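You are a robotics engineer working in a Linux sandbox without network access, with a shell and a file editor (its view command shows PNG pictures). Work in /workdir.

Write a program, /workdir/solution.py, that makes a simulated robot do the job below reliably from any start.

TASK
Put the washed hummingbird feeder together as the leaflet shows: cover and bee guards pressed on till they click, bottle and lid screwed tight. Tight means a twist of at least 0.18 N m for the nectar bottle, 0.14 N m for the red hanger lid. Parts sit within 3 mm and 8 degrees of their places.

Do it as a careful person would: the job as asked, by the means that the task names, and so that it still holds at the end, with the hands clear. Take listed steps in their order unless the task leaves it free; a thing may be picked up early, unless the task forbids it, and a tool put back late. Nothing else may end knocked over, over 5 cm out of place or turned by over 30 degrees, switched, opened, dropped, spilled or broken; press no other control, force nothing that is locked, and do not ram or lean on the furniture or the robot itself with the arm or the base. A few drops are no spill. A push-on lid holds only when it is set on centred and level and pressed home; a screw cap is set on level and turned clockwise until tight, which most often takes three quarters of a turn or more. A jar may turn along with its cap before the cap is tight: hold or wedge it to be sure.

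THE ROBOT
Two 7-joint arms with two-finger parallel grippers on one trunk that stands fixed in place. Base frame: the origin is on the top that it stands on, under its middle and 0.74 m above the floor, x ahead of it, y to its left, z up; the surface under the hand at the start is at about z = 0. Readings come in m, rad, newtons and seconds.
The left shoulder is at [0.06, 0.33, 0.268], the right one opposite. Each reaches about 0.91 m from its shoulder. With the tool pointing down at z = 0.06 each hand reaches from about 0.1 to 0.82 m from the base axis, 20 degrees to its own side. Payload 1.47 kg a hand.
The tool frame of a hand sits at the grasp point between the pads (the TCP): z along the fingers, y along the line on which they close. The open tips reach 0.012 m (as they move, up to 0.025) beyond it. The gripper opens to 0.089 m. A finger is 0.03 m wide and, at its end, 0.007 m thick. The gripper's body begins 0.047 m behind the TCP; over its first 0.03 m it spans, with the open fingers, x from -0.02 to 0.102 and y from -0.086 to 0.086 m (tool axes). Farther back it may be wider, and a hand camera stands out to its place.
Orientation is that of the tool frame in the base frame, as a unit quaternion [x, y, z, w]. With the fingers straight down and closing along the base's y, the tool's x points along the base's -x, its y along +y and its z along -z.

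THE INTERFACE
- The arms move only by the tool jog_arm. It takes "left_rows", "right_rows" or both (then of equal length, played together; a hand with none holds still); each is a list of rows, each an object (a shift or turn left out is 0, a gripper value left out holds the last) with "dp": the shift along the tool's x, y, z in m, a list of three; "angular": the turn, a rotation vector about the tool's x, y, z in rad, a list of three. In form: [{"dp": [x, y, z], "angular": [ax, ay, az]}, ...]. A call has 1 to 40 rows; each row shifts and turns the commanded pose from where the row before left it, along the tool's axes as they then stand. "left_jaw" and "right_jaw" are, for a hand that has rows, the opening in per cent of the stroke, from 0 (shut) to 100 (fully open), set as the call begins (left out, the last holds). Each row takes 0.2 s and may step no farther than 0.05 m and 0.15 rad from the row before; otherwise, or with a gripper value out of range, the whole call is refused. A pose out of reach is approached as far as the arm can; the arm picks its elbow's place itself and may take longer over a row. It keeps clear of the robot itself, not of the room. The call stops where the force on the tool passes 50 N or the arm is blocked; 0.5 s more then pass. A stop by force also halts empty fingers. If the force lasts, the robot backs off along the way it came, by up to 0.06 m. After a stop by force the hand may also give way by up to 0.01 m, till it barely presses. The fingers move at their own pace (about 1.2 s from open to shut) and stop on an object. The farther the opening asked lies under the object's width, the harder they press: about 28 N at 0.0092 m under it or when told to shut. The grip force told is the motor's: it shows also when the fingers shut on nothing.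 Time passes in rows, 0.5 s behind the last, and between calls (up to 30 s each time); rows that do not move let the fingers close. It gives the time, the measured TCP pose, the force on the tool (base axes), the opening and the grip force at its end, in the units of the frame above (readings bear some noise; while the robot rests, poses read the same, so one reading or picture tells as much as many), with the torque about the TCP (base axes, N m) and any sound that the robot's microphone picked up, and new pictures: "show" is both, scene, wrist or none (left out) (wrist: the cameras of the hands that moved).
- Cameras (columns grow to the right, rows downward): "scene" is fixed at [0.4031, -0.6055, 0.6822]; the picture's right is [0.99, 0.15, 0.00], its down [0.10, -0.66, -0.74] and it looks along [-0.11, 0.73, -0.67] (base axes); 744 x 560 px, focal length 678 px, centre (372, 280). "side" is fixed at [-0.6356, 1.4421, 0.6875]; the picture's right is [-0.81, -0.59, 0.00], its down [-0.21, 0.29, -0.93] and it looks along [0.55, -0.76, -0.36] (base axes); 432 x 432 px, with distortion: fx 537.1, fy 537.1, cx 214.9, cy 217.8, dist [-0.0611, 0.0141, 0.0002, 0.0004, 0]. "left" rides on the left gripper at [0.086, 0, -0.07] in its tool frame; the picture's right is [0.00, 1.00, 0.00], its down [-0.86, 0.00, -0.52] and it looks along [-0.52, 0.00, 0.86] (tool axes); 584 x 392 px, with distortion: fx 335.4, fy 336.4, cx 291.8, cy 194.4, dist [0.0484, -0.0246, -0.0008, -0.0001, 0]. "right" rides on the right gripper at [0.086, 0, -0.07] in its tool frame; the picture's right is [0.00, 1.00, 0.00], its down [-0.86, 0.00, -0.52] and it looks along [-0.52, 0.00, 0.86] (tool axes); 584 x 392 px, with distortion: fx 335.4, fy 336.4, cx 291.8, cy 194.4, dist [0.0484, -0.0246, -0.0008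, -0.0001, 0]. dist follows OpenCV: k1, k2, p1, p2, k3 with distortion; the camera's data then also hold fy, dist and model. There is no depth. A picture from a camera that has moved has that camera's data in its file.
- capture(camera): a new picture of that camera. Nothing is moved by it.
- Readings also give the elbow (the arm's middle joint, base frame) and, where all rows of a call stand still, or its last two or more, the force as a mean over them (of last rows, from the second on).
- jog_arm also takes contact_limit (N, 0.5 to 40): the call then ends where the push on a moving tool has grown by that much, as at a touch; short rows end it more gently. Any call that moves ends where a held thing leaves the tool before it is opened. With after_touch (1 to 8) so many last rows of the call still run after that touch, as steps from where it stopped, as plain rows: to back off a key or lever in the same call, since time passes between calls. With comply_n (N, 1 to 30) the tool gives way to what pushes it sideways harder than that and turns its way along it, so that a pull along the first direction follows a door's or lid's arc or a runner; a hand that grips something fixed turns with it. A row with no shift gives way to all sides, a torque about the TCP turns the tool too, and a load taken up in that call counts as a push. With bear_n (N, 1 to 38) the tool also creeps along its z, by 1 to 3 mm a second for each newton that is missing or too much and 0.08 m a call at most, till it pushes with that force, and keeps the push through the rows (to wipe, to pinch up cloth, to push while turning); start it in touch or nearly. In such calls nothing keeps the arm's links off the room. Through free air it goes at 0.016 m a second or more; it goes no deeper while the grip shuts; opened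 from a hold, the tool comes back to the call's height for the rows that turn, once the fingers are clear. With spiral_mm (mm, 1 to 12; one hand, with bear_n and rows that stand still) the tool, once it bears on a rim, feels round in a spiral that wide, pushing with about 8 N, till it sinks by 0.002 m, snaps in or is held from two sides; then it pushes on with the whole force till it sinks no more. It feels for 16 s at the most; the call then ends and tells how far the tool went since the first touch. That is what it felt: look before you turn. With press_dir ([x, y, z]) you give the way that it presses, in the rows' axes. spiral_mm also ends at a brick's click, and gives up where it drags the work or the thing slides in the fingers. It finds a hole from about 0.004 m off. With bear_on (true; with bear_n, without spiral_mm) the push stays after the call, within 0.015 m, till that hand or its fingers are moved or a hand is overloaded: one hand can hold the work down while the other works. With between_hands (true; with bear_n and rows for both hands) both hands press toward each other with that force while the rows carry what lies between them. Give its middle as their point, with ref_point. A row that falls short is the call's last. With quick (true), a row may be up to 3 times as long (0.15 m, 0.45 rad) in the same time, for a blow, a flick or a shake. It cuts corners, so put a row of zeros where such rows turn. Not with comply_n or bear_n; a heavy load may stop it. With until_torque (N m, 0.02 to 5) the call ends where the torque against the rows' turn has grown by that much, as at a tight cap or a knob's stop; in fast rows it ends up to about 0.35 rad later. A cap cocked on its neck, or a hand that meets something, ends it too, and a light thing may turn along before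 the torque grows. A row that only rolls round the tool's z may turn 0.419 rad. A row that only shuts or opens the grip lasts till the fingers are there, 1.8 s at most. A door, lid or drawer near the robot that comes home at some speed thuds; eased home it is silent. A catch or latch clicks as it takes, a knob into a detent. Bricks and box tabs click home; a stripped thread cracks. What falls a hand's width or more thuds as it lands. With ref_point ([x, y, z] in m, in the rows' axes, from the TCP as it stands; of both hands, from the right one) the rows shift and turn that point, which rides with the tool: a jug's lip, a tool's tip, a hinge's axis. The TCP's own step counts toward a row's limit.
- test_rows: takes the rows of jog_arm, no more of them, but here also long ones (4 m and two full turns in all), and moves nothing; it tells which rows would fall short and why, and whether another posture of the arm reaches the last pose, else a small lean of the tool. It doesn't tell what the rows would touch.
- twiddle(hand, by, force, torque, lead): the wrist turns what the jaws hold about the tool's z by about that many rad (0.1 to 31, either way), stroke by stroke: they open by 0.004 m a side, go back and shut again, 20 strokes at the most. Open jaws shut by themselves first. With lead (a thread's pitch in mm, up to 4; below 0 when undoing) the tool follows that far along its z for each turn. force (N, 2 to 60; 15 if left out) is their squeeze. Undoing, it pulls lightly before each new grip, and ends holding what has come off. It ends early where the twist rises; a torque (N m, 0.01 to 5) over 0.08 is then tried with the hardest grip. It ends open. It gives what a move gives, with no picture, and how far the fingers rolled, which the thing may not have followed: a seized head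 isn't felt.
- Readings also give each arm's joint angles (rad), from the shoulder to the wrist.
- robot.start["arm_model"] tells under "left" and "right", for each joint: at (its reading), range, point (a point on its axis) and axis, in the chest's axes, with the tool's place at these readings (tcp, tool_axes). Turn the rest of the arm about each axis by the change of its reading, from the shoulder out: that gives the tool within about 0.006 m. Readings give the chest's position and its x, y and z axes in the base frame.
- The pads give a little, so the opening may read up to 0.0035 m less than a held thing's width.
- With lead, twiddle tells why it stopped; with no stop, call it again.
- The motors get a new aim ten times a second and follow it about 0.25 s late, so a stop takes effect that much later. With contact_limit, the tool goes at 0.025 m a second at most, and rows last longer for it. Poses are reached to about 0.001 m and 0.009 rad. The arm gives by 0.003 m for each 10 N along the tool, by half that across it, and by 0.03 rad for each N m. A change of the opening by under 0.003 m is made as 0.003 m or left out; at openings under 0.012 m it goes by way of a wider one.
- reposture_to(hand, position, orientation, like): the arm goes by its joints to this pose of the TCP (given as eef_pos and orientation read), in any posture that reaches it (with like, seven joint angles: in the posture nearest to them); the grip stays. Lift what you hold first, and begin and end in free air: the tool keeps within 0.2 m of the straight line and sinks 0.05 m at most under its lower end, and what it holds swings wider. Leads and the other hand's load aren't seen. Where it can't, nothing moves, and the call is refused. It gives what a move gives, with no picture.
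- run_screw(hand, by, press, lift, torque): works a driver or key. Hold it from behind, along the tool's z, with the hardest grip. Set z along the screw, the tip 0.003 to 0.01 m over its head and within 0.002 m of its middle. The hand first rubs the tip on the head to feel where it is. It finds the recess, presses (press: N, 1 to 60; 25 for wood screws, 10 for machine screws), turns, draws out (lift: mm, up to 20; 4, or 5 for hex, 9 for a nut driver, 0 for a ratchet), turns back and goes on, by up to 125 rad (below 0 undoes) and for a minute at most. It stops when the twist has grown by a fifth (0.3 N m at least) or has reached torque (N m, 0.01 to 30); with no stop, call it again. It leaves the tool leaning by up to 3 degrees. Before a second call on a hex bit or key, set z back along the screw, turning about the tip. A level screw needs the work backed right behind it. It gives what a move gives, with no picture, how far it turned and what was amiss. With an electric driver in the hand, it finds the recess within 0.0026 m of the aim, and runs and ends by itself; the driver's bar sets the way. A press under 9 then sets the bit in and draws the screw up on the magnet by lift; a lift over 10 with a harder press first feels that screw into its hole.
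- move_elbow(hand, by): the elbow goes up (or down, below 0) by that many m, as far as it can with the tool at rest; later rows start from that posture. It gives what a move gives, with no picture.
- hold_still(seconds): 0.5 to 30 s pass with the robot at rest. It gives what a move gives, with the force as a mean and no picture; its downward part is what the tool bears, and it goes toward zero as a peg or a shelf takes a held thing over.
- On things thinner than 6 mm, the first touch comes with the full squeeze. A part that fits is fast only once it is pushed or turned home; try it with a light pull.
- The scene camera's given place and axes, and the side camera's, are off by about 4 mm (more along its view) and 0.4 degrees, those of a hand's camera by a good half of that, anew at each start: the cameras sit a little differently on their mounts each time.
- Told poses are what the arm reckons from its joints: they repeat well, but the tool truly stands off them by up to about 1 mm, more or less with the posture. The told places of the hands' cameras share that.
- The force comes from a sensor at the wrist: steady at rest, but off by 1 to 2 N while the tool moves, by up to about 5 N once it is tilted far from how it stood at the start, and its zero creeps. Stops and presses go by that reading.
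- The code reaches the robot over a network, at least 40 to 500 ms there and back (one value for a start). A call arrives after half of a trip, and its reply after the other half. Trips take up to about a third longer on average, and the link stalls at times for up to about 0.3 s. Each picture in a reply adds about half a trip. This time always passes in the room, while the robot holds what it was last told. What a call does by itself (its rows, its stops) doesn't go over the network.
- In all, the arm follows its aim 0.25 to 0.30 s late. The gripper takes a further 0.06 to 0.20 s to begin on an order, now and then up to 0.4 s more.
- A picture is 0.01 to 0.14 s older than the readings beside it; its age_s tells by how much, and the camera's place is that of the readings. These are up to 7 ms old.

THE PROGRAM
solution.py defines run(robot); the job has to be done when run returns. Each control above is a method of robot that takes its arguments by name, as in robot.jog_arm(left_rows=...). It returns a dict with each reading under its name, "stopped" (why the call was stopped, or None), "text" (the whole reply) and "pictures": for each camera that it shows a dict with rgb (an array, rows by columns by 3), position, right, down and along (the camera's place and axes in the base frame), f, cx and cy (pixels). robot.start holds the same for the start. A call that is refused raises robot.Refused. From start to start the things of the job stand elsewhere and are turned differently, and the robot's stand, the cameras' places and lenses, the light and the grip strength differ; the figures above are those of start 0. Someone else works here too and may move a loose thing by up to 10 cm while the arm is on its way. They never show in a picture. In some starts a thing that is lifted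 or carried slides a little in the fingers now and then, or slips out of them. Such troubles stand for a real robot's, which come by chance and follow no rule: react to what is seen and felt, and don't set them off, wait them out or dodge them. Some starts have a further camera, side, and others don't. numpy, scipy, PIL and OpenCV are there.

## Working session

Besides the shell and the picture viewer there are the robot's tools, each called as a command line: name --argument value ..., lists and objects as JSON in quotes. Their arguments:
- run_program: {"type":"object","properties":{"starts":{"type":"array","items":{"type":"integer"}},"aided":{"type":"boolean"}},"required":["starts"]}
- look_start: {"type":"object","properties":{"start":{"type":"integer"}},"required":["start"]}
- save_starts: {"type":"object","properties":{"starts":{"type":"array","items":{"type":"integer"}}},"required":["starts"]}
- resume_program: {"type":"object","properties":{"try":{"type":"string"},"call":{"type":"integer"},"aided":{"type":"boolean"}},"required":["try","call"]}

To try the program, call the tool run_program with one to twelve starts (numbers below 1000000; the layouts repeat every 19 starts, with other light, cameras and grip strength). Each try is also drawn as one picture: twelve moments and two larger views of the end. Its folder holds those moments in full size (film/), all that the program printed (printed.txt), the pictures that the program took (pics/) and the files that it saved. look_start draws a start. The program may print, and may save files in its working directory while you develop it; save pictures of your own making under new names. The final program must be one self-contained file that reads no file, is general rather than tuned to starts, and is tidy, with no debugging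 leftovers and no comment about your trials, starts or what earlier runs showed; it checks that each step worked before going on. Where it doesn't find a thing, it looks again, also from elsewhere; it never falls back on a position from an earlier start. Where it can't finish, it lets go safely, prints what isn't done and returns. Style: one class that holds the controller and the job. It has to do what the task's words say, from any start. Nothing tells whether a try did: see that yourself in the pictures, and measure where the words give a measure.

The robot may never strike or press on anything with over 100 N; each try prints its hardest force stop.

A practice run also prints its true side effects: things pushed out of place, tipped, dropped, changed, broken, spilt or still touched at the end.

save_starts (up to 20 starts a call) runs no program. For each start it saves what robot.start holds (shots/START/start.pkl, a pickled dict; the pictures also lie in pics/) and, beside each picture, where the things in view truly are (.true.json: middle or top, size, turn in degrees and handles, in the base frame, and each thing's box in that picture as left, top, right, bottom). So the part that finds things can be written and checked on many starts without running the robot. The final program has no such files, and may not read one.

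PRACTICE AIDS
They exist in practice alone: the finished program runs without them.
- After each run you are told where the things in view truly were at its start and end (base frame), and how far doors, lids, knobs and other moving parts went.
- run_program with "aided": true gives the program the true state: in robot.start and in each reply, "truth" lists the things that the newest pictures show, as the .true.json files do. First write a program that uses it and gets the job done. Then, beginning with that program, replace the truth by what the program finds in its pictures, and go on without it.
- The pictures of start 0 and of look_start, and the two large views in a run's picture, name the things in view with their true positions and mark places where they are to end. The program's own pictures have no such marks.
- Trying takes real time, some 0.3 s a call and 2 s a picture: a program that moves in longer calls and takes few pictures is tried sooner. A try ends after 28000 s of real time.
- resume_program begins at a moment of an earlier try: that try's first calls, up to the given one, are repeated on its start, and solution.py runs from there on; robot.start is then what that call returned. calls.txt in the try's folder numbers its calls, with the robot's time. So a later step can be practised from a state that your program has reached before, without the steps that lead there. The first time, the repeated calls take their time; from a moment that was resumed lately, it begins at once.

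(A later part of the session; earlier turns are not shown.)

```bash
cd /workdir; cat src/00_head* src/10_arm* src/15_room*
```

```text
"""Puts the hummingbird feeder together as its leaflet shows.

Lengths are in metres, angles in radians. A pose is a pair (position, rotation
matrix). The origin of a part is the middle of its underside; that of the
bottle is the middle of its neck's mouth, with z along its axis.
"""
import re
from collections import Counter
from contextlib import suppress
from functools import lru_cache, partial
from itertools import count, islice, permutations, product
from types import SimpleNamespace

import cv2
import numpy as np
from scipy.ndimage import map_coordinates, maximum_filter
from scipy.spatial import Delaunay
from scipy.spatial.distance import cdist
from scipy.spatial.transform import Rotation

HANDS = ("left", "right")
UP = np.array([0.0, 0.0, 1.0])
STROKE = 0.0889
DEGREE = np.pi / 180
STROKE_TURN = 4.4


def other_hand(hand):
    return HANDS[hand == "left"]


def turn(vector):
    """The rotation matrix of a rotation vector."""
    return Rotation.from_rotvec(np.array(vector, float)).as_matrix()


def turn_between(first, second):
    """The rotation vector, in base axes, that takes one rotation to another."""
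    return Rotation.from_matrix(second @ first.T).as_rotvec()


def heading(yaw, tilt=0.0):
    """A tool with its camera toward yaw, pointing down or tilted toward yaw."""
    return turn(yaw * UP) @ np.diag([1.0, -1.0, -1.0]) @ turn([0, tilt, 0])


def level(angle):
    """The level unit vector at this azimuth."""
    return np.array([np.cos(angle), np.sin(angle), 0.0])


def azimuth(vector):
    return np.arctan2(vector[1], vector[0])


def wrapped(angle, period=2 * np.pi):
    return (angle + period / 2) % period - period / 2


def apart(first, second):
    """The distance of two points as seen from above."""
    return float(np.hypot(first[0] - second[0], first[1] - second[1]))


def placed(pose, points):
    return np.asarray(points) @ pose[1].T + pose[0]


def chained(first, second):
    return placed(first, second[0]), first[1] @ second[1]


def inverse(pose):
    return -pose[1].T @ pose[0], pose[1].T


def raised(pose, by):
    return pose[0] + by * UP, pose[1]


def rings(*profile, about=(0, 0), points=48):
    """Points on level circles, each given as (radius, height) in millimetres."""
    angles = np.linspace(0, 2 * np.pi, points, endpoint=False)
    return 1e-3 * np.vstack([
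        np.c_[about[0] + radius * np.cos(angles), about[1] + radius * np.sin(angles),
              np.full(points, height)]
        for radius, height in profile])


def grid(xs, ys, zs):
    return np.array(list(product(xs, ys, zs)), float)


def on_sheet(spots):
    """Spots of the leaflet's sheet, in millimetres, as points of the leaflet."""
    return 1e-3 * np.array(spots) @ np.array([(1, 0, 0), SHEET]) - [0, LEAFLET[1], 0]


def middle(pose, kind):
    return placed(pose, [0, 0, 0.065 if kind == "bottle" else 0.005])


@lru_cache(maxsize=None)
def bulk_points(kind):
    """Points on the edges of the cylinders that enclose a part."""
    return np.vstack([rings((1e3 * radius, 1e3 * low), (1e3 * radius, 1e3 * high), points=24)
                      for radius, low, high in BULK[kind]])


def tipped(yaw, tilt):
    """The rotation of a part that has tipped over, so that its underside faces toward yaw."""
    return turn(yaw * UP) @ turn([0, -tilt, 0])


def resting(kind, spot, rotation):
    """The pose of a part that touches the table, turned so, with its middle over a spot."""
    position = spot - middle((0, rotation), kind)
    return np.r_[position[:2], -(bulk_points(kind) @ rotation[2]).min()], rotation


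def settled(kind, pose):
    """The pose in which a part comes to rest when it is let go like this on the table."""
    axis = pose[1][:, 2]
    tilt = np.arccos(np.clip(axis[2], -1, 1))
    rest = min(RESTS.get(kind, (0,)), key=lambda rest: abs(rest * DEGREE - tilt)) * DEGREE
    return resting(kind, middle(pose, kind), turn((rest - tilt) * np.cross(UP, level(azimuth(axis)))) @ pose[1])


def is_toppled(kind, pose):
    return kind in RIGHTING and pose[1][2, 2] < 0.9


def grip_for(kind, pose):
    return GRIPS["hub" if kind == "flower" and pose[1][2, 2] < -0.9 else kind]


def tip_depth(gap):
    """How far the finger tips reach beyond the TCP; the fingers swing on links."""
    return np.sqrt(0.055 ** 2 - (gap / 2 - 0.009) ** 2) - 0.0297


# The hand camera's nominal place in the tool frame.
MOUNT = (np.array([0.086, 0.0, -0.0704]), turn([0, -0.5434, 0]) @ turn(np.pi / 2 * UP))

# The edges of an open finger as its camera sees them, from the middle of the
# pad's lower edge: first end, second end, number of samples.
FINGER_EDGES = (
    ((0.015, 0.0025, -0.00115), (0.015, 0.0065, -0.00115), 6),
    ((0.015, 0.00797, -0.002), (0.015, 0.00797, -0.015), 10),
    ((0.012, 0.00095, 0.0), (-0.009, 0.00095, 0.0), 12),
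    ((-0.015, 0.0006, -0.006), (-0.015, 0.0006, -0.028), 10))

# What each kind of part looks like: the mix of red, green and blue in which it outshines
# its ground, and what makes up its outline: convex solids, holes right through it, and rims
# with the side on which the part lies. Bores (radius, height, side) tell which way up it is.
RED, GREEN, YELLOW = (1, -1, 0), (-1, 1, 0), (0.3, 0.7, -1)
WHITE, BLACK, CLEAR, BLUISH = (0, 0.3, 0.7), (-1, 0, 0), (-0.7, 0, 1.1), (-1, 0, 1.1)
LOOKS = {
    "basin": dict(colour=CLEAR, contrast=4, solids=[rings((62, 0), (62, 3.5)), rings((56, 3.5), (56, 30))],
                  rims=[(rings((56, 30)), 1), (rings((53, 30)), -1)]),
    "rim": dict(colour=CLEAR, contrast=4, rims=[(rings((56, 30)), 1), (rings((53, 30)), -1)]),
    "perch": dict(colour=GREEN, solids=[rings((60.5, 0), (60.5, 13.7))],
                  holes=[rings((57, 0)), rings((57, 13.7))],
                  rims=[(rings((85.2, 2.5)), 1), (rings((79.6, 2.5)), -1)]),
    "cover": dict(colour=RED, solids=[rings((60.3, 0), (60.3, 11.7), (59, 13))]),
    "flower": dict(colour=WHITE, solids=[
        rings((9.3, 8.7), (9.3, 11), about=7.9 * level(k * 72 * DEGREE), points=24) for k in range(5)],
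        bores=[(4.8, 11, 1), (4.3, 0, -1)]),
    "guard": dict(colour=YELLOW, solids=[rings((7.6, 0), (7.5, 9.5), (6.6, 11.5), (4, 14.3), points=24)],
                  bores=[(1.4, 14.3, 1), (4.3, 0.5, -1)]),
    "seal": dict(colour=BLACK, contrast=4.5, solids=[rings((15.5, 0), (15.5, 6))],
                 holes=[rings((10, 0)), rings((10, 6))]),
    "bottle": dict(colour=BLUISH, contrast=3, solids=[
        rings((15.5, 0), (15.5, 19)), rings((15.5, 19), (28, 35), (28, 102)), rings((25, 102), (25, 112))]),
    "lid": dict(colour=RED, solids=[rings((29.1, 0), (29.1, 12), (28, 15), (8, 20))]),
}

# The perch's band and rail, cut into convex pieces.
PERCH_PIECES = [rings(*product(radii, heights), points=24).reshape(4, 24, 3)[:, [k - 1, k]].reshape(-1, 3)
                for radii, heights in (((57, 61), (0, 14)), ((79.5, 86), (-1, 5))) for k in range(24)]

# How each kind stands out on a map of the table: the radii between which it shows its
# colour and between which the table does, its height there, and the least excess.
# Larger kinds come first.
BLOBS = dict(
    cover=((0.022, 0.055), (0.068, 0.082), 0.013, 0.6), lid=((0, 0.025), (0.038, 0.052), 0.015, 0.7),
    perch=((0.056, 0.062), (0.03, 0.05), 0.008, 0.22), basin=((0, 0.055), (0.068, 0.085), 0.015, 0.14),
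    bottle=((0, 0.026), (0.06, 0.075), 0.028, 0.25), flower=((0.005, 0.014), (0.022, 0.032), 0.01, 0.45),
    guard=((0, 0.006), (0.014, 0.022), 0.008, 0.35), seal=((0.01, 0.015), (0.02, 0.027), 0.004, 0.6))

# How many there are of each kind, and the cylinders that enclose one: radius,
# lower end, upper end.
COUNT = dict(basin=1, perch=1, cover=1, flower=4, guard=4, seal=1, bottle=1, lid=1)
BULK = dict(basin=[(0.062, 0, 0.004), (0.056, 0, 0.030)], perch=[(0.086, 0, 0.005), (0.061, 0, 0.014)],
            cover=[(0.0605, 0, 0.013), (0.045, 0, 0.031)], flower=[(0.017, 0.0085, 0.011), (0.008, 0, 0.011)],
            guard=[(0.0076, 0, 0.0105), (0.005, 0, 0.0145)], seal=[(0.0155, 0, 0.006)],
            bottle=[(0.028, 0.022, 0.112), (0.0155, 0, 0.022)], lid=[(0.0295, 0, 0.02), (0.012, 0, 0.037)])

# The tilts at which parts can rest on the table, the usual one first, and the turn
# that brings a toppled one to the next better of them; both in degrees.
RESTS = dict(flower=(0, 180), guard=(0, 180, 90, 140), bottle=(90,))
RIGHTING = dict(flower=95, guard=75)

# How each kind is gripped: the height of the finger tips over its underside, the
# opening on the way to it, the opening asked for, the opening that then results,
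# and how far over the grip the hand stays on its way there and back. A flower that
# lies on its face is gripped by its hub.
GRIPS = {kind: SimpleNamespace(tips=tips, open=wide, shut=shut, width=width, over=over)
         for kind, (tips, wide, shut, width, over) in dict(
             basin=(0.015, 0.022, 0, 0.0053, 0.09), perch=(0.007, 0.02, 0, 0.0053, 0.1),
             cover=(0.015, 0.052, 0, 0.04, 0.07), flower=(0.002, 0.046, 0.026, 0.0304, 0.06),
             hub=(0.0037, 0.046, 0, 0.016, 0.06),
             guard=(0.0015, 0.03, 0, 0.015, 0.06), seal=(0.0015, 0.045, 0, 0.0155, 0.06),
             bottle=(0, 0.08, 0, 0.056, 0.08), lid=(0.002, 0.08, 0, 0.0586, 0.07)).items()}

# How each kind is fitted. Its heights on the feeder: from where the feeder is looked
# at, where it may first touch, where the hand stops with it (give or take the play),
# and where it is when home. Then the opening that lets it go.
SEATS = {kind: SimpleNamespace(over=over, entry=entry, stop=stop, play=play, home=home, open=wide)
         for kind, (over, entry, stop, play, home, wide) in dict(
             perch=(0.065, 0.03, 0.0205, 0.0045, 0.0035, 0.014), cover=(0.09, 0.03, 0.023, 0.003, 0.022, 0.052),
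             flower=(0.088, 0.053, 0.034, 0.003, 0.034, 0.039), guard=(0.088, 0.053, 0.0466, 0.002, 0.0454, 0.024),
             seal=(0.086, 0.0505, 0.048, 0.003, 0.035, 0.036), bottle=(0.072, 0.0505, 0.0464, 0.002, 0.04, 0.08),
             lid=(0.187, 0.152, 0.1474, 0.002, 0.141, 0.08)).items()}

# The pushes, in rising order, under which a part is to click home.
PRESSES = dict(cover=(30, 38), guard=(18, 24, 30))

# How a part is screwed. The TCP's heights: for the strokes, where the palm meets the
# part once that is home, and for the tightening. Then the push that holds the feeder
# to the table meanwhile, and the twists that are reached.
SCREWS = dict(bottle=SimpleNamespace(stroke=0.14, palm=0.1055, firm=0.1055, push=30, twists=(0.3, 0.35)),
              lid=SimpleNamespace(stroke=0.1708, palm=0.1315, firm=0.165, push=16, twists=(0.2, 0.26)))

# Balls (x, y, z, radius) that enclose a finger, from the middle of its pad's lower
# edge, the rest of the hand, from the TCP, and the pole between the arms.
FINGER = np.vstack([
    np.c_[grid((-0.0115, -0.004, 0.004, 0.0115), (0.0035,), (-0.003, -0.009, -0.015)), [0.0045] * 12],
    np.c_[grid((-0.008, 0.008), (0.007,), (-0.026, -0.038)), [0.01] * 4],
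    [(0, 0.016, -0.055, 0.018), (0, 0.02, -0.072, 0.022)]])
HAND = np.vstack([
    np.c_[grid((0,), (-0.02, 0.02), (-0.073,)), [0.028] * 2],
    np.c_[grid((0,), (-0.022, 0.022), (-0.1, -0.13)), [0.042] * 4],
    [(0, 0, -0.165, 0.05), (0, 0, -0.205, 0.052), (-0.053, 0, -0.11, 0.032),
     (0.088, 0, -0.076, 0.026), (0.064, 0, -0.098, 0.018)]])
POLE = np.vstack([
    [(0, 0, 0.02, 0.055), (0, 0, 0.07, 0.055), (0.04, 0, 0.09, 0.035), (-0.06, 0, 0.1, 0.045)],
    np.linspace((0, 0, 0.12, 0.03), (-0.16, 0, 0.8, 0.03), 18)])

# The middles of the tops of the cover's four ports.
PORTS = rings((41, 31), points=4)

# The leaflet: half its width and depth, its height, and the way its sheet rises
# from its foot; then red and blank spots on the sheet (across, up; millimetres).
LEAFLET = np.array([0.21, 0.0965, 0.265])
SHEET = np.array([0, np.cos(62 * DEGREE), np.sin(62 * DEGREE)])
RED_SPOTS = ((50, 233), (150, 218), (-150, 130), (-75, 115), (-25, 113), (50, 120), (150, 120),
             (150, 157), (-101, 84), (-101, 35), (101, 48))
BLANK_SPOTS = ((-175, 30), (-175, 75), (-35, 30), (-35, 75), (30, 30), (175, 30), (175, 75),
               (10, 150), (100, 150), (175, 285))

# The part of the table that the hands can reach, as a map.
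MAP_CORNER, MAP_SIZE = np.array([-0.15, -1.0]), np.array([1.2, 2.0])


class Setback(Exception):
    """A step did not work; it may be tried again."""


class FeederJob:
    """The controller of both arms and the assembly that they do."""

    TRIES = 8

    def __init__(self, robot):
        self.robot = robot
        self.readings = dict(robot.start)
        self.chains = {hand: self.read_chain(hand) for hand in HANDS}
        self.stand = np.vstack([POLE] + [self.column_balls(hand) for hand in HANDS])
        self.mounts = {hand: MOUNT for hand in HANDS}
        self.held = {hand: None for hand in HANDS}
        self.calibrations = {hand: [] for hand in HANDS}
        self.aims = {}
        self.parts = []
        self.tabletop = [pose[0] for hand in HANDS for pose in (self.tool(hand), [self.shoulder(hand)])]
        self.numbers = count()
        self.missed = {}
        self.leaflet = self.wall = None
        self.clicked = False
        self.doubts = []

    # ---------------------------------------------------------------- readings

    def call(self, control, **arguments):
        """Run one control of the robot, keep what it reads and hears, and watch what the hands hold."""
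        reply = getattr(self.robot, control)(**arguments)
        self.readings.update(reply)
        for sounds in re.findall(r"^heard:.*", reply["text"], re.MULTILINE):
            for sound in re.findall("snap|click|pop", sounds):
                self.clicked = sound != "pop"
        for hand, part in self.held.items():
            if part and self.gap(hand) < part.grip.width - min(0.0035, 0.6 * part.grip.width):
                self.forget(part)
                raise Setback(f"the {part.kind} slipped out of the {hand} hand")
        return reply

    def tool(self, hand):
        return (np.array(self.readings[hand + "_eef_pos"], float),
                Rotation.from_quat(self.readings[hand + "_orientation"]).as_matrix())

    def joints(self, hand):
        return np.array(self.readings[hand + "_joint angles"], float)

    def gap(self, hand):
        return float(np.clip(self.readings[hand + "_finger_gap"], 0, STROKE))

    def force(self, hand):
        return np.array(self.readings[hand + "_contact_force"], float)

    # -------------------------------------------------------------- kinematics

    def read_chain(self, hand):
        model = self.readings["arm_model"][hand]
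        chest = np.array(self.readings["chest position"]), np.array(self.readings["chest axes"]).T
        axes = np.array(model["axis"]) @ chest[1].T
        axes /= np.linalg.norm(axes, axis=1, keepdims=True)
        rotation = Rotation.from_matrix(chest[1] @ np.array(model["tool_axes"]).T).as_matrix()
        return SimpleNamespace(
            angles=np.array(model["at"]), limits=np.array(model["range"]), axes=axes,
            points=placed(chest, model["point"]), crosses=[np.cross(np.eye(3), axis) for axis in axes],
            tool=(placed(chest, model["tcp"]), rotation))

    def shoulder(self, hand):
        return self.chains[hand].points[0]

    def forward(self, hand, joints):
        """The tool's pose, and a point and the axis of each joint, at these angles."""
        chain = self.chains[hand]
        shift, rotation, points, axes = np.zeros(3), np.eye(3), [], []
        for point, axis, cross, angle in zip(chain.points, chain.axes, chain.crosses, joints - chain.angles):
            points.append(rotation @ point + shift)
            axes.append(rotation @ axis)
            rotation = rotation @ (np.eye(3) + np.sin(angle) * cross + (1 - np.cos(angle)) * cross @ cross)
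            shift = points[-1] - rotation @ point
        return chained((shift, rotation), chain.tool), np.array(points), np.array(axes)

    def solve(self, hand, pose, swivel=0.0, near=None):
        """Joint angles for a pose, elbow up and well inside their ranges, or None."""
        chain = self.chains[hand]
        if near is None:
            out = azimuth(pose[0] - 0.2 * pose[1][:, 2] - self.shoulder(hand))
            joints = np.array([out * np.sign(chain.axes[0, 2]) - 0.8 * swivel, 0, swivel, 1.8, 0, 1.2, 0])
            (_, rotation), _, axes = self.forward(hand, joints)
            joints[6] = azimuth(rotation.T @ pose[1][:, 0]) * np.sign(axes[6] @ rotation[:, 2])
        else:
            joints = np.array(near)
        free = [0, 1, 3, 4, 5, 6]
        for _ in range(40):
            (position, rotation), points, axes = self.forward(hand, joints)
            error = np.r_[pose[0] - position, 0.3 * turn_between(rotation, pose[1])]
            if np.linalg.norm(error) < 3e-4:
                joints[6] = wrapped(joints[6])
                room = np.minimum(joints - chain.limits[:, 0], chain.limits[:, 1] - joints)
                return joints if room.min() > 0.12 and joints[3] > 0.5 else None
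            slopes = np.r_[np.cross(axes, position - points).T, 0.3 * axes.T][:, free]
            step = np.linalg.solve(slopes.T @ slopes + 1e-4 * np.eye(6), slopes.T @ error)
            joints[free] += step / max(1, np.abs(step).max() / 0.4)
        return None

    # --------------------------------------------------------------- clearance

    @staticmethod
    def hand_balls(tool, gap):
        finger = FINGER + [0, gap / 2, tip_depth(gap), 0]
        balls = np.r_[finger, finger * [1, -1, 1, 1], HAND]
        return np.c_[placed(tool, balls[:, :3]), balls[:, 3]]

    @staticmethod
    def part_balls(kind, pose):
        points = bulk_points(kind)
        return np.c_[placed(pose, points), np.zeros(len(points))]

    def column_balls(self, hand):
        return np.linspace([*self.shoulder(hand)[:2], 0.005, 0.064], [*self.shoulder(hand), 0.054], 10)

    def arm_balls(self, hand, joints):
        """The tool's pose at these angles, and balls round the links that move."""
        tool, points, axes = self.forward(hand, joints)
        shoulder, upper, elbow, wrist = points[1:5]
        bulges = 0.062 * np.sign(axes[0, 2]) * axes
        fore = wrist + axes[4] * (axes[4] @ (elbow - wrist))
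        middle, lower = (shoulder + upper) / 2, (fore + wrist) / 2
        centres = [shoulder + bulges[1], (shoulder + middle) / 2 + bulges[1], middle, upper,
                   elbow - bulges[3], fore - bulges[3] / 2, (fore + lower) / 2, lower,
                   (lower + wrist) / 2 - bulges[5], wrist - bulges[5], wrist, points[6] - 0.1 * tool[1][:, 2]]
        return tool, np.c_[centres, np.full(len(centres), 0.062)]

    def robot_balls(self, hand, joints=None):
        """Balls round an arm, its hand and what that holds."""
        tool, arm = self.arm_balls(hand, self.joints(hand) if joints is None else joints)
        part = self.held[hand]
        load = [self.part_balls(part.kind, chained(tool, part.in_hand))] if part else []
        return np.vstack([arm, self.hand_balls(tool, self.gap(hand)), *load])

    @staticmethod
    def between(first, second):
        """The least distance between two sets of balls."""
        return float((cdist(first[:, :3], second[:, :3]) - first[:, 3:] - second[:, 3]).min())

    def from_leaflet(self, points):
        """How far points are from the leaflet and from the wall that it stands against."""
        if self.leaflet is None:
            return np.full(len(points), np.inf)
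        local = placed(inverse(self.leaflet), points)
        front = (local + [0, LEAFLET[1], 0]) @ np.cross([1, 0, 0], SHEET)
        side = np.abs(local[:, 0]) - LEAFLET[0]
        profile = np.maximum(front, local[:, 2] - LEAFLET[2])
        sheet = np.hypot(np.maximum(side, 0), np.maximum(profile, 0)) + np.minimum(np.maximum(side, profile), 0)
        return np.minimum(sheet - 0.008, self.wall[1] - points @ self.wall[0])

    def note_leaflet(self, pose):
        """Enter the leaflet, and the wall: that is behind it, and behind the arms as they stand."""
        toward = level(azimuth(pose[1][:, 1]) - wrapped(azimuth(pose[1][:, 1]), np.pi / 2))
        rear = placed(pose, grid((-1, 1), (1,), (0,)) * LEAFLET) @ toward
        arms = np.vstack([self.robot_balls(hand) for hand in HANDS])
        self.leaflet, self.wall = pose, (toward, max(*rear, *(arms[:, :3] @ toward + arms[:, 3])))

    def from_parts(self, points, skip=()):
        """How far points are from the parts that no hand holds."""
        distances = np.full(len(points), np.inf)
        for part in self.parts:
            if part not in skip and part not in self.held.values():
                local = (points - part.pose[0]) @ part.pose[1]
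                reach = np.hypot(local[:, 0], local[:, 1])
                for radius, low, high in BULK[part.kind]:
                    beside, beyond = reach - radius, np.maximum(low - local[:, 2], local[:, 2] - high)
                    outside = np.hypot(np.maximum(beside, 0), np.maximum(beyond, 0))
                    distances = np.minimum(distances, outside + np.minimum(np.maximum(beside, beyond), 0))
        return distances

    def room(self, balls, skip=()):
        """How much room balls have from the parts, the leaflet, the wall, the robot's stand
        and, but for the small ones of the finger tips, the table."""
        table = np.where(balls[:, 3] > 0.015, balls[:, 2], np.inf)
        things = np.min([self.from_parts(balls[:, :3], skip), self.from_leaflet(balls[:, :3]), table], axis=0)
        return min((things - balls[:, 3]).min(), self.between(balls, self.stand))

    def arm_room(self, arm):
        """How much room the links have; those at the shoulder sit on the stand."""
        return min(self.room(arm[3:]), (self.from_leaflet(arm[:3, :3]) - arm[:3, 3]).min())

    def passage(self, hand, joints):
        """How much room an arm has in this posture, from the table and from itself too."""
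        balls = self.robot_balls(hand, joints)
        return min(self.arm_room(balls), (balls[:, 2] - balls[:, 3]).min(), self.between(balls[:3], balls[12:]))
```

```bash
cd /workdir; cat src/20_move* src/30_see*
```

```text
    # ------------------------------------------------------------------ motion

    def aim(self, hand):
        """The pose from which a tool's next rows count: the one last asked for, while that is known."""
        return self.aims.get(hand) or self.tool(hand)

    def is_near(self, hand, pose, distance, angle):
        position, rotation = self.tool(hand)
        return np.linalg.norm(pose[0] - position) < distance and np.linalg.norm(turn_between(pose[1], rotation)) < angle

    def jog(self, hand, pose=None, gap=None, step=0.03, swing=0.12, still=0, **options):
        """Move a tool straight to a pose, step by step; tell why it stopped, or None."""
        position, rotation = start = self.aim(hand)
        rows = []
        if pose is not None:
            shift, twist = pose[0] - position, rotation.T @ turn_between(rotation, pose[1])
            number = int(max(np.linalg.norm(shift) / step, np.linalg.norm(twist) / swing)) + 1
            rows = [dict(dp=((rotation @ turn(twist * k / number)).T @ shift / number).tolist(),
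                         angular=(twist / number).tolist()) for k in range(number)]
        rows += [dict(dp=[0, 0, 0])] * max(still, not rows)
        if gap is not None:
            options[hand + "_jaw"] = float(np.clip(100 * gap / STROKE, 0, 100))
        known = self.aims.pop(hand, None)
        for first in range(0, len(rows), 40):
            reply = self.call("jog_arm", **{hand + "_rows": rows[first:first + 40]}, **options)
            if reply["stopped"]:
                return reply["stopped"]
        if known and "bear_n" not in options and np.linalg.norm((pose or start)[0] - self.tool(hand)[0]) < 0.005:
            self.aims[hand] = pose or start
        return None

    def look(self, hand, pose=None, **options):
        """Move to a pose, if one is given, come to rest and take a picture."""
        self.jog(hand, pose, still=3, show="wrist", **options)
        return self.view(self.readings["pictures"][hand], hand)

    def swing(self, hand, joints):
        """Go by the joints to these angles."""
        position, rotation = self.forward(hand, joints)[0]
        self.aims.pop(hand, None)
        try:
            reply = self.call("reposture_to", hand=hand, position=position.tolist(), like=joints.tolist(),
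                              orientation=Rotation.from_matrix(rotation).as_quat().tolist())
        except self.robot.Refused:
            if np.abs(joints - self.joints(hand)).max() < 0.2:
                raise
            self.swing(hand, (self.joints(hand) + joints) / 2)
            return self.swing(hand, joints)
        if reply["stopped"]:
            raise Setback(f"the {hand} arm was stopped on its way")
        self.aims[hand] = position, rotation

    def align(self, hand, pose):
        """Close in on a pose from above till the tool stands right over it."""
        for above in (0.004, 0.002, 0):
            self.jog(hand, raised(pose, above), step=0.015, still=2)
            if apart(self.tool(hand)[0], pose[0]) < 0.0007:
                break
            self.aims.pop(hand, None)

    def lift(self, hand, by, **options):
        return self.jog(hand, raised(self.aim(hand), by), **options)

    def lower(self, hand, by, touch):
        """Go straight down, gently, till the tool touches with this force."""
        return self.lift(hand, -by, step=0.002, contact_limit=touch)

    # ------------------------------------------------------------------ travel

    def postures(self, hand, poses):
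        """Joint angles, one set for each pose, in which the arm is clear of the room; or None."""
        if any(np.linalg.norm(placed(pose, [0, 0, -0.247]) - self.shoulder(hand)) > 0.71 for pose in poses):
            return None
        now = self.joints(hand)
        stay = [(0, now)] * bool(np.linalg.norm(poses[0][0] - self.tool(hand)[0]) < 0.12 and abs(now[2]) < 1.6)
        for swivel, near in stay + [(swivel, None) for swivel in (0, 0.5, -0.5, 1.0, -1.0, 1.5, -1.5)]:
            found = []
            for pose in poses:
                joints = self.solve(hand, pose, swivel, found[-1] if found else near)
                if joints is None or abs(joints[5]) < 0.3 or (found and np.abs(joints - found[-1]).max() > 1.2):
                    break
                tool, arm = self.arm_balls(hand, joints)
                if min(self.arm_room(arm), self.between(arm[:3], self.hand_balls(tool, STROKE))) < 0.012:
                    break
                found.append(joints)
            else:
                return found
        return None

    def sweep(self, hand, first, second):
        """Postures close together along the way by the joints from one posture to another."""
        length = np.abs(second - first) @ [0.7, 0.7, 0.5, 0.6, 0.25, 0.3, 0.12]
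        return np.linspace(first, second, int(length / 0.025) + 2)

    def detours(self, hand, joints):
        """Postures above this one or drawn back from it."""
        position, rotation = self.forward(hand, joints)[0]
        out = azimuth(position - self.shoulder(hand))
        found = [self.solve(hand, (position + by * UP, rotation), near=joints) for by in (0.05, 0.12, 0.25)]
        for reach, height in ((0.45, 0.2), (0.3, 0.2), (0.45, 0.38), (0.36, 0.5)):
            back = self.solve(hand, (self.shoulder(hand) * [1, 1, 0] + reach * level(out) + height * UP, heading(out)))
            found.append(None if back is None else np.r_[back[:6], joints[6]])
        return [joints for joints in found if joints is not None]

    def route(self, hand, goal, avoid=None):
        """Postures through which an arm reaches a goal without touching anything, or None."""
        def room(joints):
            spare = self.passage(hand, joints)
            return spare if avoid is None else min(spare, self.between(self.robot_balls(hand, joints), avoid))

        @lru_cache(maxsize=None)
        def passable(first, second):
            way = self.sweep(hand, stops[first], stops[second])
            ends = [room(way[0]) if first == 0 else np.inf, room(way[-1]) if second == 1 else np.inf]
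            steps = np.arange(len(way))
            needed = np.minimum(np.minimum(ends[0] - 0.002 + 0.002 * steps, ends[1] - 0.002 + 0.002 * steps[::-1]), 0.02)
            return all(room(way[index]) >= needed[index] for index in np.argsort(np.abs(steps - len(way) / 2) % 4))

        stops = [self.joints(hand), goal]
        if passable(0, 1):
            return [goal]
        stops += self.detours(hand, stops[0]) + self.detours(hand, goal)
        ways = [(0, *between, 1) for length in (1, 2) for between in permutations(range(2, len(stops)), length)]
        ways.sort(key=lambda way: np.linalg.norm(np.diff([stops[index] for index in way], axis=0), axis=1).sum() + 0.2 * len(way))
        for way in ways:
            if all(passable(*leg) for leg in zip(way, way[1:])):
                return [stops[index] for index in way[1:]]
        return None

    def follow(self, hand, route):
        """Go through postures in hops short enough for the arm to keep to the checked way."""
        for goal in route:
            start = self.joints(hand)
            hops = int(np.abs(goal - start)[:6].max() / 1.0) + 1
            for joints in np.linspace(start, goal, hops + 1)[1:]:
                self.swing(hand, joints)

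    def parking(self, hand, balls):
        """The route, empty if none is needed, that takes an arm well clear of these balls; or None."""
        def clear(joints):
            own = self.robot_balls(hand, joints)
            return min(self.between(own[3:], balls), 1.7 * self.between(own[:3], balls))

        now, outward, options = self.joints(hand), np.sign(self.shoulder(hand)[1]), []
        if clear(now) > 0.05:
            return []
        for angle, (reach, height) in product(range(-30, 121, 30), ((0.33, 0.3), (0.33, 0.5), (0.55, 0.45))):
            out = outward * angle * DEGREE
            spot = self.shoulder(hand) * [1, 1, 0] + reach * level(out) + height * UP
            for joints in self.postures(hand, [(spot, heading(out))]) or ():
                joints = np.r_[joints[:6], now[6] / 2]
                if self.passage(hand, joints) > 0.025 and clear(joints) > 0.02:
                    options.append((100 * max(0.09 - clear(joints), 0) + abs(angle - 55) / 50 + height, joints))
        other = self.robot_balls(other_hand(hand))
        routes = (self.route(hand, joints, other) for _, joints in sorted(options, key=lambda option: option[0])[:5])
        return next(filter(None, routes), None)

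    def plans(self, options, gap, skip=(), margin=0.001):
        """Those of these (cost, hand, tool poses) that are free and in reach, the cheapest first."""
        ranked = []
        for cost, hand, poses in options:
            hands = [self.hand_balls(pose, gap) for pose in poses]
            room = min(min(self.room(balls, skip), self.between(balls[-len(HAND):], self.stand) - 0.015)
                       for balls in hands)
            twist = np.linalg.norm(turn_between(self.tool(hand)[1], poses[0][1]))
            if room > margin:
                ranked.append((cost + 0.1 * twist + 60 * max(0.012 - room, 0), hand, poses))
        for _, hand, poses in sorted(ranked, key=lambda option: option[0]):
            postures = self.postures(hand, poses)
            if postures:
                yield SimpleNamespace(hand=hand, poses=poses, postures=postures)

    def choose(self, plans):
        """The first of these plans for which both arms find their ways, or None."""
        for plan in islice(plans, 20):
            hand, now = plan.hand, self.joints(plan.hand)
            plan.route = [] if np.abs(plan.postures[0] - now).max() < 0.15 else self.route(hand, plan.postures[0])
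            if plan.route is not None:
                stops = [now, *plan.route, *plan.postures]
                way = [joints for leg in zip(stops, stops[1:]) for joints in self.sweep(hand, *leg)[::-2]]
                plan.parking = self.parking(other_hand(hand), np.vstack([self.robot_balls(hand, joints) for joints in way]))
                if plan.parking is not None:
                    return plan
        return None

    def travel(self, plan):
        """Bring an arm to the first posture of a plan, once the other one is out of its way."""
        self.follow(other_hand(plan.hand), plan.parking)
        self.follow(plan.hand, plan.route)
    # ----------------------------------------------------------------- cameras

    def view(self, picture, hand=None):
        """A picture with its camera's pose, and a mask of what the own fingers hide."""
        axes = np.array([picture["right"], picture["down"], picture["along"]], float).T
        view = SimpleNamespace(
            rgb=np.asarray(picture["rgb"], np.float32), hand=hand,
            camera=(np.array(picture["position"], float), Rotation.from_matrix(axes).as_matrix()),
            focal=np.array([picture["f"], picture.get("fy", picture["f"])]),
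            centre=np.array([picture["cx"], picture["cy"]]),
            lens=np.array(picture.get("dist", np.zeros(5)), float))
        view.hidden = np.zeros(view.rgb.shape[:2], np.uint8)
        if hand:
            view.tool = self.tool(hand)[0], view.camera[1] @ MOUNT[1].T
            view.gap = self.gap(hand)
            view.camera = chained(view.tool, self.mounts[hand])
            for side in (1, -1):
                pad = np.array([0, view.gap / 2, tip_depth(view.gap)])
                for box in (grid((-0.016, 0.016), (0, 0.009), (0, -0.06)),
                            grid((-0.016, 0.016), (0, 0.016), (-0.015, -0.06)),
                            np.r_[grid((-0.02, 0.02), (0, 0.02), (-0.03,)), grid((-0.02, 0.02), (0, 0.05), (-0.06,))]):
                    self.hide(view, placed(view.tool, (box + pad) * [1, side, 1]))
        return view

    def hide(self, view, points):
        """Mask the part of a picture that a convex solid covers."""
        pixels = self.project(view, points)
        pixels = pixels[np.isfinite(pixels).all(axis=1)]
        if len(pixels) > 2:
            corners = cv2.convexHull(np.round(pixels).astype(np.int32))
            cv2.fillConvexPoly(view.hidden, corners, 1)
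            cv2.polylines(view.hidden, [corners], True, 1, 5)

    @staticmethod
    def project(view, points):
        """The pixels of points; not a number for points behind the camera."""
        x, y, z = np.moveaxis((np.asarray(points) - view.camera[0]) @ view.camera[1], -1, 0)
        z = np.where(z > 0.01, z, np.nan)
        x, y = x / z, y / z
        square = np.minimum(x * x + y * y, 1.5)
        k1, k2, p1, p2, k3 = view.lens
        stretch = 1 + square * (k1 + square * (k2 + square * k3))
        return view.centre + view.focal * np.stack([
            x * stretch + 2 * p1 * x * y + p2 * (square + 2 * x * x),
            y * stretch + 2 * p2 * x * y + p1 * (square + 2 * y * y)], axis=-1)

    @staticmethod
    def unproject(view, pixels, height):
        """Where the rays through pixels meet the level plane at this height."""
        matrix = np.r_[np.c_[np.diag(view.focal), view.centre], [UP]]
        flat = cv2.undistortPoints(np.array(pixels, float).reshape(-1, 1, 2), matrix, view.lens)[:, 0]
        rays = np.c_[flat, np.ones(len(flat))] @ view.camera[1].T
        return view.camera[0] + rays * ((height - view.camera[0][2]) / rays[:, 2])[:, None]

    @staticmethod
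    def sample(image, pixels):
        pixels = np.nan_to_num(pixels, nan=-9.0)
        return map_coordinates(image, [pixels[..., 1], pixels[..., 0]], order=1, mode="nearest")

    def shows(self, view, pixels):
        """Which pixels lie in the picture and are not masked."""
        pixels = np.nan_to_num(pixels, nan=-9.0)
        inside = ((pixels > 3) & (pixels < np.array(view.hidden.shape[::-1]) - 4)).all(axis=-1)
        return inside & (self.sample(view.hidden, pixels) == 0)

    # ---------------------------------------------------------------- outlines

    def contour(self, view, points):
        """Points along the outline of a convex solid, their outward normals in the
        picture, and a function that tells how far outside it any pixels lie."""
        pixels = self.project(view, points)
        if not np.isfinite(pixels).all():
            return np.zeros((0, 3)), np.zeros((0, 2)), lambda others: np.full(len(others), np.inf)
        first = cv2.convexHull(pixels.astype(np.float32), returnPoints=False)[:, 0]
        second = np.roll(first, -1)
        sides = pixels[second] - pixels[first]
        lengths = np.linalg.norm(sides, axis=1) + 1e-9
        normals = sides[:, ::-1] * [1, -1] / lengths[:, None]
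        normals *= np.sign(np.sum(normals * (pixels[first] - pixels.mean(axis=0)), axis=1))[:, None]
        ends = np.cumsum(lengths)
        along = np.linspace(0, ends[-1], int(np.clip(ends[-1] / 3, 20, 160)), endpoint=False)
        side = np.searchsorted(ends, along)
        share = ((ends[side] - along) / lengths[side])[:, None]
        offsets = np.sum(normals * pixels[first], axis=1)
        return (points[first[side]] * share + points[second[side]] * (1 - share), normals[side],
                lambda others: (others @ normals.T - offsets).max(axis=1))

    def outline(self, view, kind, pose):
        """The points where a part borders on its ground, and normals that leave the part."""
        looks, found = LOOKS[kind], []
        for name, sign in (("solids", 1), ("holes", -1)):
            contours = [self.contour(view, placed(pose, points)) for points in looks.get(name, ())]
            for own in contours:
                pixels = self.project(view, own[0])
                bare = np.ones(len(pixels), bool)
                for other in contours:
                    if other is not own:
                        bare &= sign * other[2](pixels) > -0.1
                found.append((own[0][bare], sign * own[1][bare]))
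        for points, sign in looks.get("rims", ()):
            own = self.contour(view, placed(pose, points))
            found.append((own[0], sign * own[1]))
        points, normals = (np.vstack(column) for column in zip(*found))
        return points, normals

    def edges(self, image, pixels, normals, reach):
        """How far along each normal the image falls most steeply, and how steeply."""
        steps = np.arange(-reach - 1.5, reach + 1.6, 0.5)
        line = pixels[:, None] + steps[:, None] * normals[:, None]
        across = normals[:, None, ::-1] * [0.8, -0.8]
        profile = sum(self.sample(image, line + k * across) for k in (-1, 0, 1)) / 3
        fall = np.maximum(profile[:, :-3] + profile[:, 1:-2] - profile[:, 2:-1] - profile[:, 3:], 0) / 2
        steps = steps[1:-2] + 0.25
        best = np.argmax((fall * np.exp(-0.5 * (steps / reach) ** 2))[:, 1:-1], axis=1) + 1
        before, peak, after = (fall[np.arange(len(pixels)), best + k] for k in (-1, 0, 1))
        between = np.clip(0.5 * (before - after) / np.minimum(before - 2 * peak + after, -1e-6), -1, 1)
        return steps[best] + 0.5 * between, peak

    def match(self, view, image, outline, pose, spread, reach, contrast=6.0, grain=1.0):
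        """Shift and turn a pose till its outline lies on the edges of the image.

        spread tells how far it may be off along and about the base axes, reach how
        far the edges may lie, in grains of so many pixels. The result holds the
        pose, the share of the outline that is in sight and the share of that which
        lies on an edge.
        """
        spread, moved = np.array(spread, float), np.zeros(6)
        result = SimpleNamespace(pose=pose, seen=0.0, quality=0.0, contrast=0.0)
        for radius in (reach, max(reach * 0.6, 2), max(reach * 0.3, 2), 2, 1.5):
            points, normals = outline(pose)
            pixels = self.project(view, points)
            shown = self.shows(view, pixels)
            if shown.sum() < 8:
                return result
            points, normals, pixels = points[shown], normals[shown], pixels[shown]
            offsets, strength = self.edges(image, pixels, grain * normals, radius)
            motions = [*np.eye(3), *(np.cross(axis, points - pose[0]) for axis in np.eye(3))]
            slopes = np.array([np.sum((self.project(view, points + 1e-4 * motion) - pixels) * normals, axis=1)
                               for motion in motions]).T * 1e4 * spread / grain
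            step = np.zeros(6)
            for width in np.geomspace(radius, max(0.4, radius / 5), 6):
                weights = np.clip(strength / (2 * contrast), 0, 1) ** 2 / (1 + ((offsets - slopes @ step) / width) ** 2)
                weighted = slopes.T * weights
                step = np.linalg.solve(weighted @ slopes + 2 * np.eye(6), weighted @ offsets - 2 * moved)
            moved += step
            pose = pose[0] + (step * spread)[:3], turn((step * spread)[3:]) @ pose[1]
        good = (np.abs(offsets - slopes @ step) < 1.0) & (strength > contrast)
        return SimpleNamespace(pose=pose, seen=shown.mean(), quality=good.mean(), contrast=np.median(strength))

    def fit(self, view, kind, pose, within=0.004, spread=None):
        """Match a part of this kind that lies within some distance of a pose."""
        if spread is None:
            spread = [0.02, 0.02, 0, 0, 0, 0.5 if kind in RESTS else 0]
        scale = view.focal[0] / np.linalg.norm(middle(pose, kind) - view.camera[0])
        grain = max(1.0, 0.0005 * scale)
        return self.match(view, view.rgb @ np.float32(LOOKS[kind]["colour"]), lambda at: self.outline(view, kind, at),
                          pose, spread, max(2.5, within * scale / grain), LOOKS[kind].get("contrast", 6), grain)

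    def darkness(self, view, kind, pose):
        """How much darker than its rim the bore is that a part in this pose shows; 0 if it shows none."""
        toward = (view.camera[0] - pose[0]) @ pose[1][:, 2] / np.linalg.norm(view.camera[0] - pose[0])
        for radius, height, side in LOOKS[kind].get("bores", ()):
            if side * toward > 0.3:
                points = placed(pose, rings((0.55 * radius, height), (radius + 1.7, height), points=12))
                bore, rim = np.split(self.sample(view.rgb[..., 1], self.project(view, points)) + 1, 2)
                return max(1 - np.percentile(bore, 70) / np.percentile(rim, 20), -0.2)
        return 0.0

    def calibrate(self, view):
        """The camera's true place on its hand as the open fingers show it, and the match's quality."""
        bare = SimpleNamespace(**{**vars(view), "hidden": 0 * view.hidden, "camera": MOUNT})
        pad = np.array([0, view.gap / 2, tip_depth(view.gap)])
        sides = [(side, (np.linspace(*edge) + pad) * [1, side, 1]) for side in (1, -1) for edge in FINGER_EDGES]

        def outline(pose):
            normals = []
            for side, points in sides:
                pixels = self.project(bare, placed(pose, np.r_[points, [(pad + [0, 0.004, -0.01]) * [1, side, 1]]]))
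                normal = (pixels[-2] - pixels[0])[::-1] * [1, -1]
                normal *= np.sign(normal @ (pixels[0] - pixels[-1])) / np.linalg.norm(normal)
                normals += [normal] * len(points)
            return placed(pose, np.vstack([points for _, points in sides])), np.array(normals)

        black = -16 * np.sqrt(view.rgb.mean(axis=2))
        found = max((self.match(bare, black, outline, (shift, np.eye(3)), [0.01] * 3 + [0.008] * 3, 14)
                     for shift in grid((-0.003, 0.003), (-0.003, 0.003), (0,))), key=lambda match: match.quality)
        return chained(inverse(found.pose), MOUNT), found.quality

    def port_marks(self, view, pose, tops=PORTS):
        """Correct the cover's pose by the dark holes in its ports; None if too few show."""
        scale = view.focal[0] / np.linalg.norm(placed(pose, tops).mean(axis=0) - view.camera[0])
        red = view.rgb[..., 0]
        disc = cv2.getStructuringElement(cv2.MORPH_ELLIPSE, (int(0.004 * scale) | 1,) * 2)
        pits = cv2.morphologyEx(red, cv2.MORPH_BLACKHAT, disc)
        smooth = cv2.GaussianBlur(pits, (0, 0), 0.0007 * scale) * (1 - view.hidden)
        trials = [(pose[0] + shift, pose[1] @ turn(angle * UP))
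                  for angle in np.arange(-45, 45, 1.0) * DEGREE
                  for shift in grid((-0.001, 0, 0.001), (-0.001, 0, 0.001), (0,))]
        pixels = self.project(view, np.array([placed(trial, tops) for trial in trials]))
        pose = trials[int(np.argmax((np.sqrt(self.sample(smooth, pixels)) * self.shows(view, pixels)).sum(axis=1)))]
        size = int(0.0022 * scale) + 1
        window = np.stack(np.meshgrid(*[np.arange(-size, size + 0.1, 0.5)] * 2), axis=-1).reshape(-1, 2)
        marks = {}
        for index, top in enumerate(placed(pose, tops)):
            pixel = self.project(view, top)
            if not self.shows(view, pixel + window).all():
                continue
            depths = self.sample(smooth, pixel + window)
            if depths.max() > 18:
                pixels = pixel + window[np.argmax(depths)] + window
                weights = np.maximum(self.sample(pits, pixels) - 0.5 * depths.max(), 0) + 1e-9
                mark = self.unproject(view, weights @ pixels / weights.sum(), top[2])[0]
                if apart(mark, top) < 0.0015:
                    marks[index] = mark
        if len(marks) < 2:
            return None
        seen, model = np.array(list(marks.values())), placed(pose, tops[list(marks)])
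        arms, targets = model - model.mean(axis=0), seen - seen.mean(axis=0)
        twist = turn(np.arctan2(np.cross(arms, targets)[:, 2].sum(), np.sum(arms * targets)) * UP)
        pose = seen.mean(axis=0) + twist @ (pose[0] - model.mean(axis=0)), twist @ pose[1]
        return SimpleNamespace(pose=pose, marks=marks,
                               error=np.abs(placed(pose, tops[list(marks)]) - seen).max())
```

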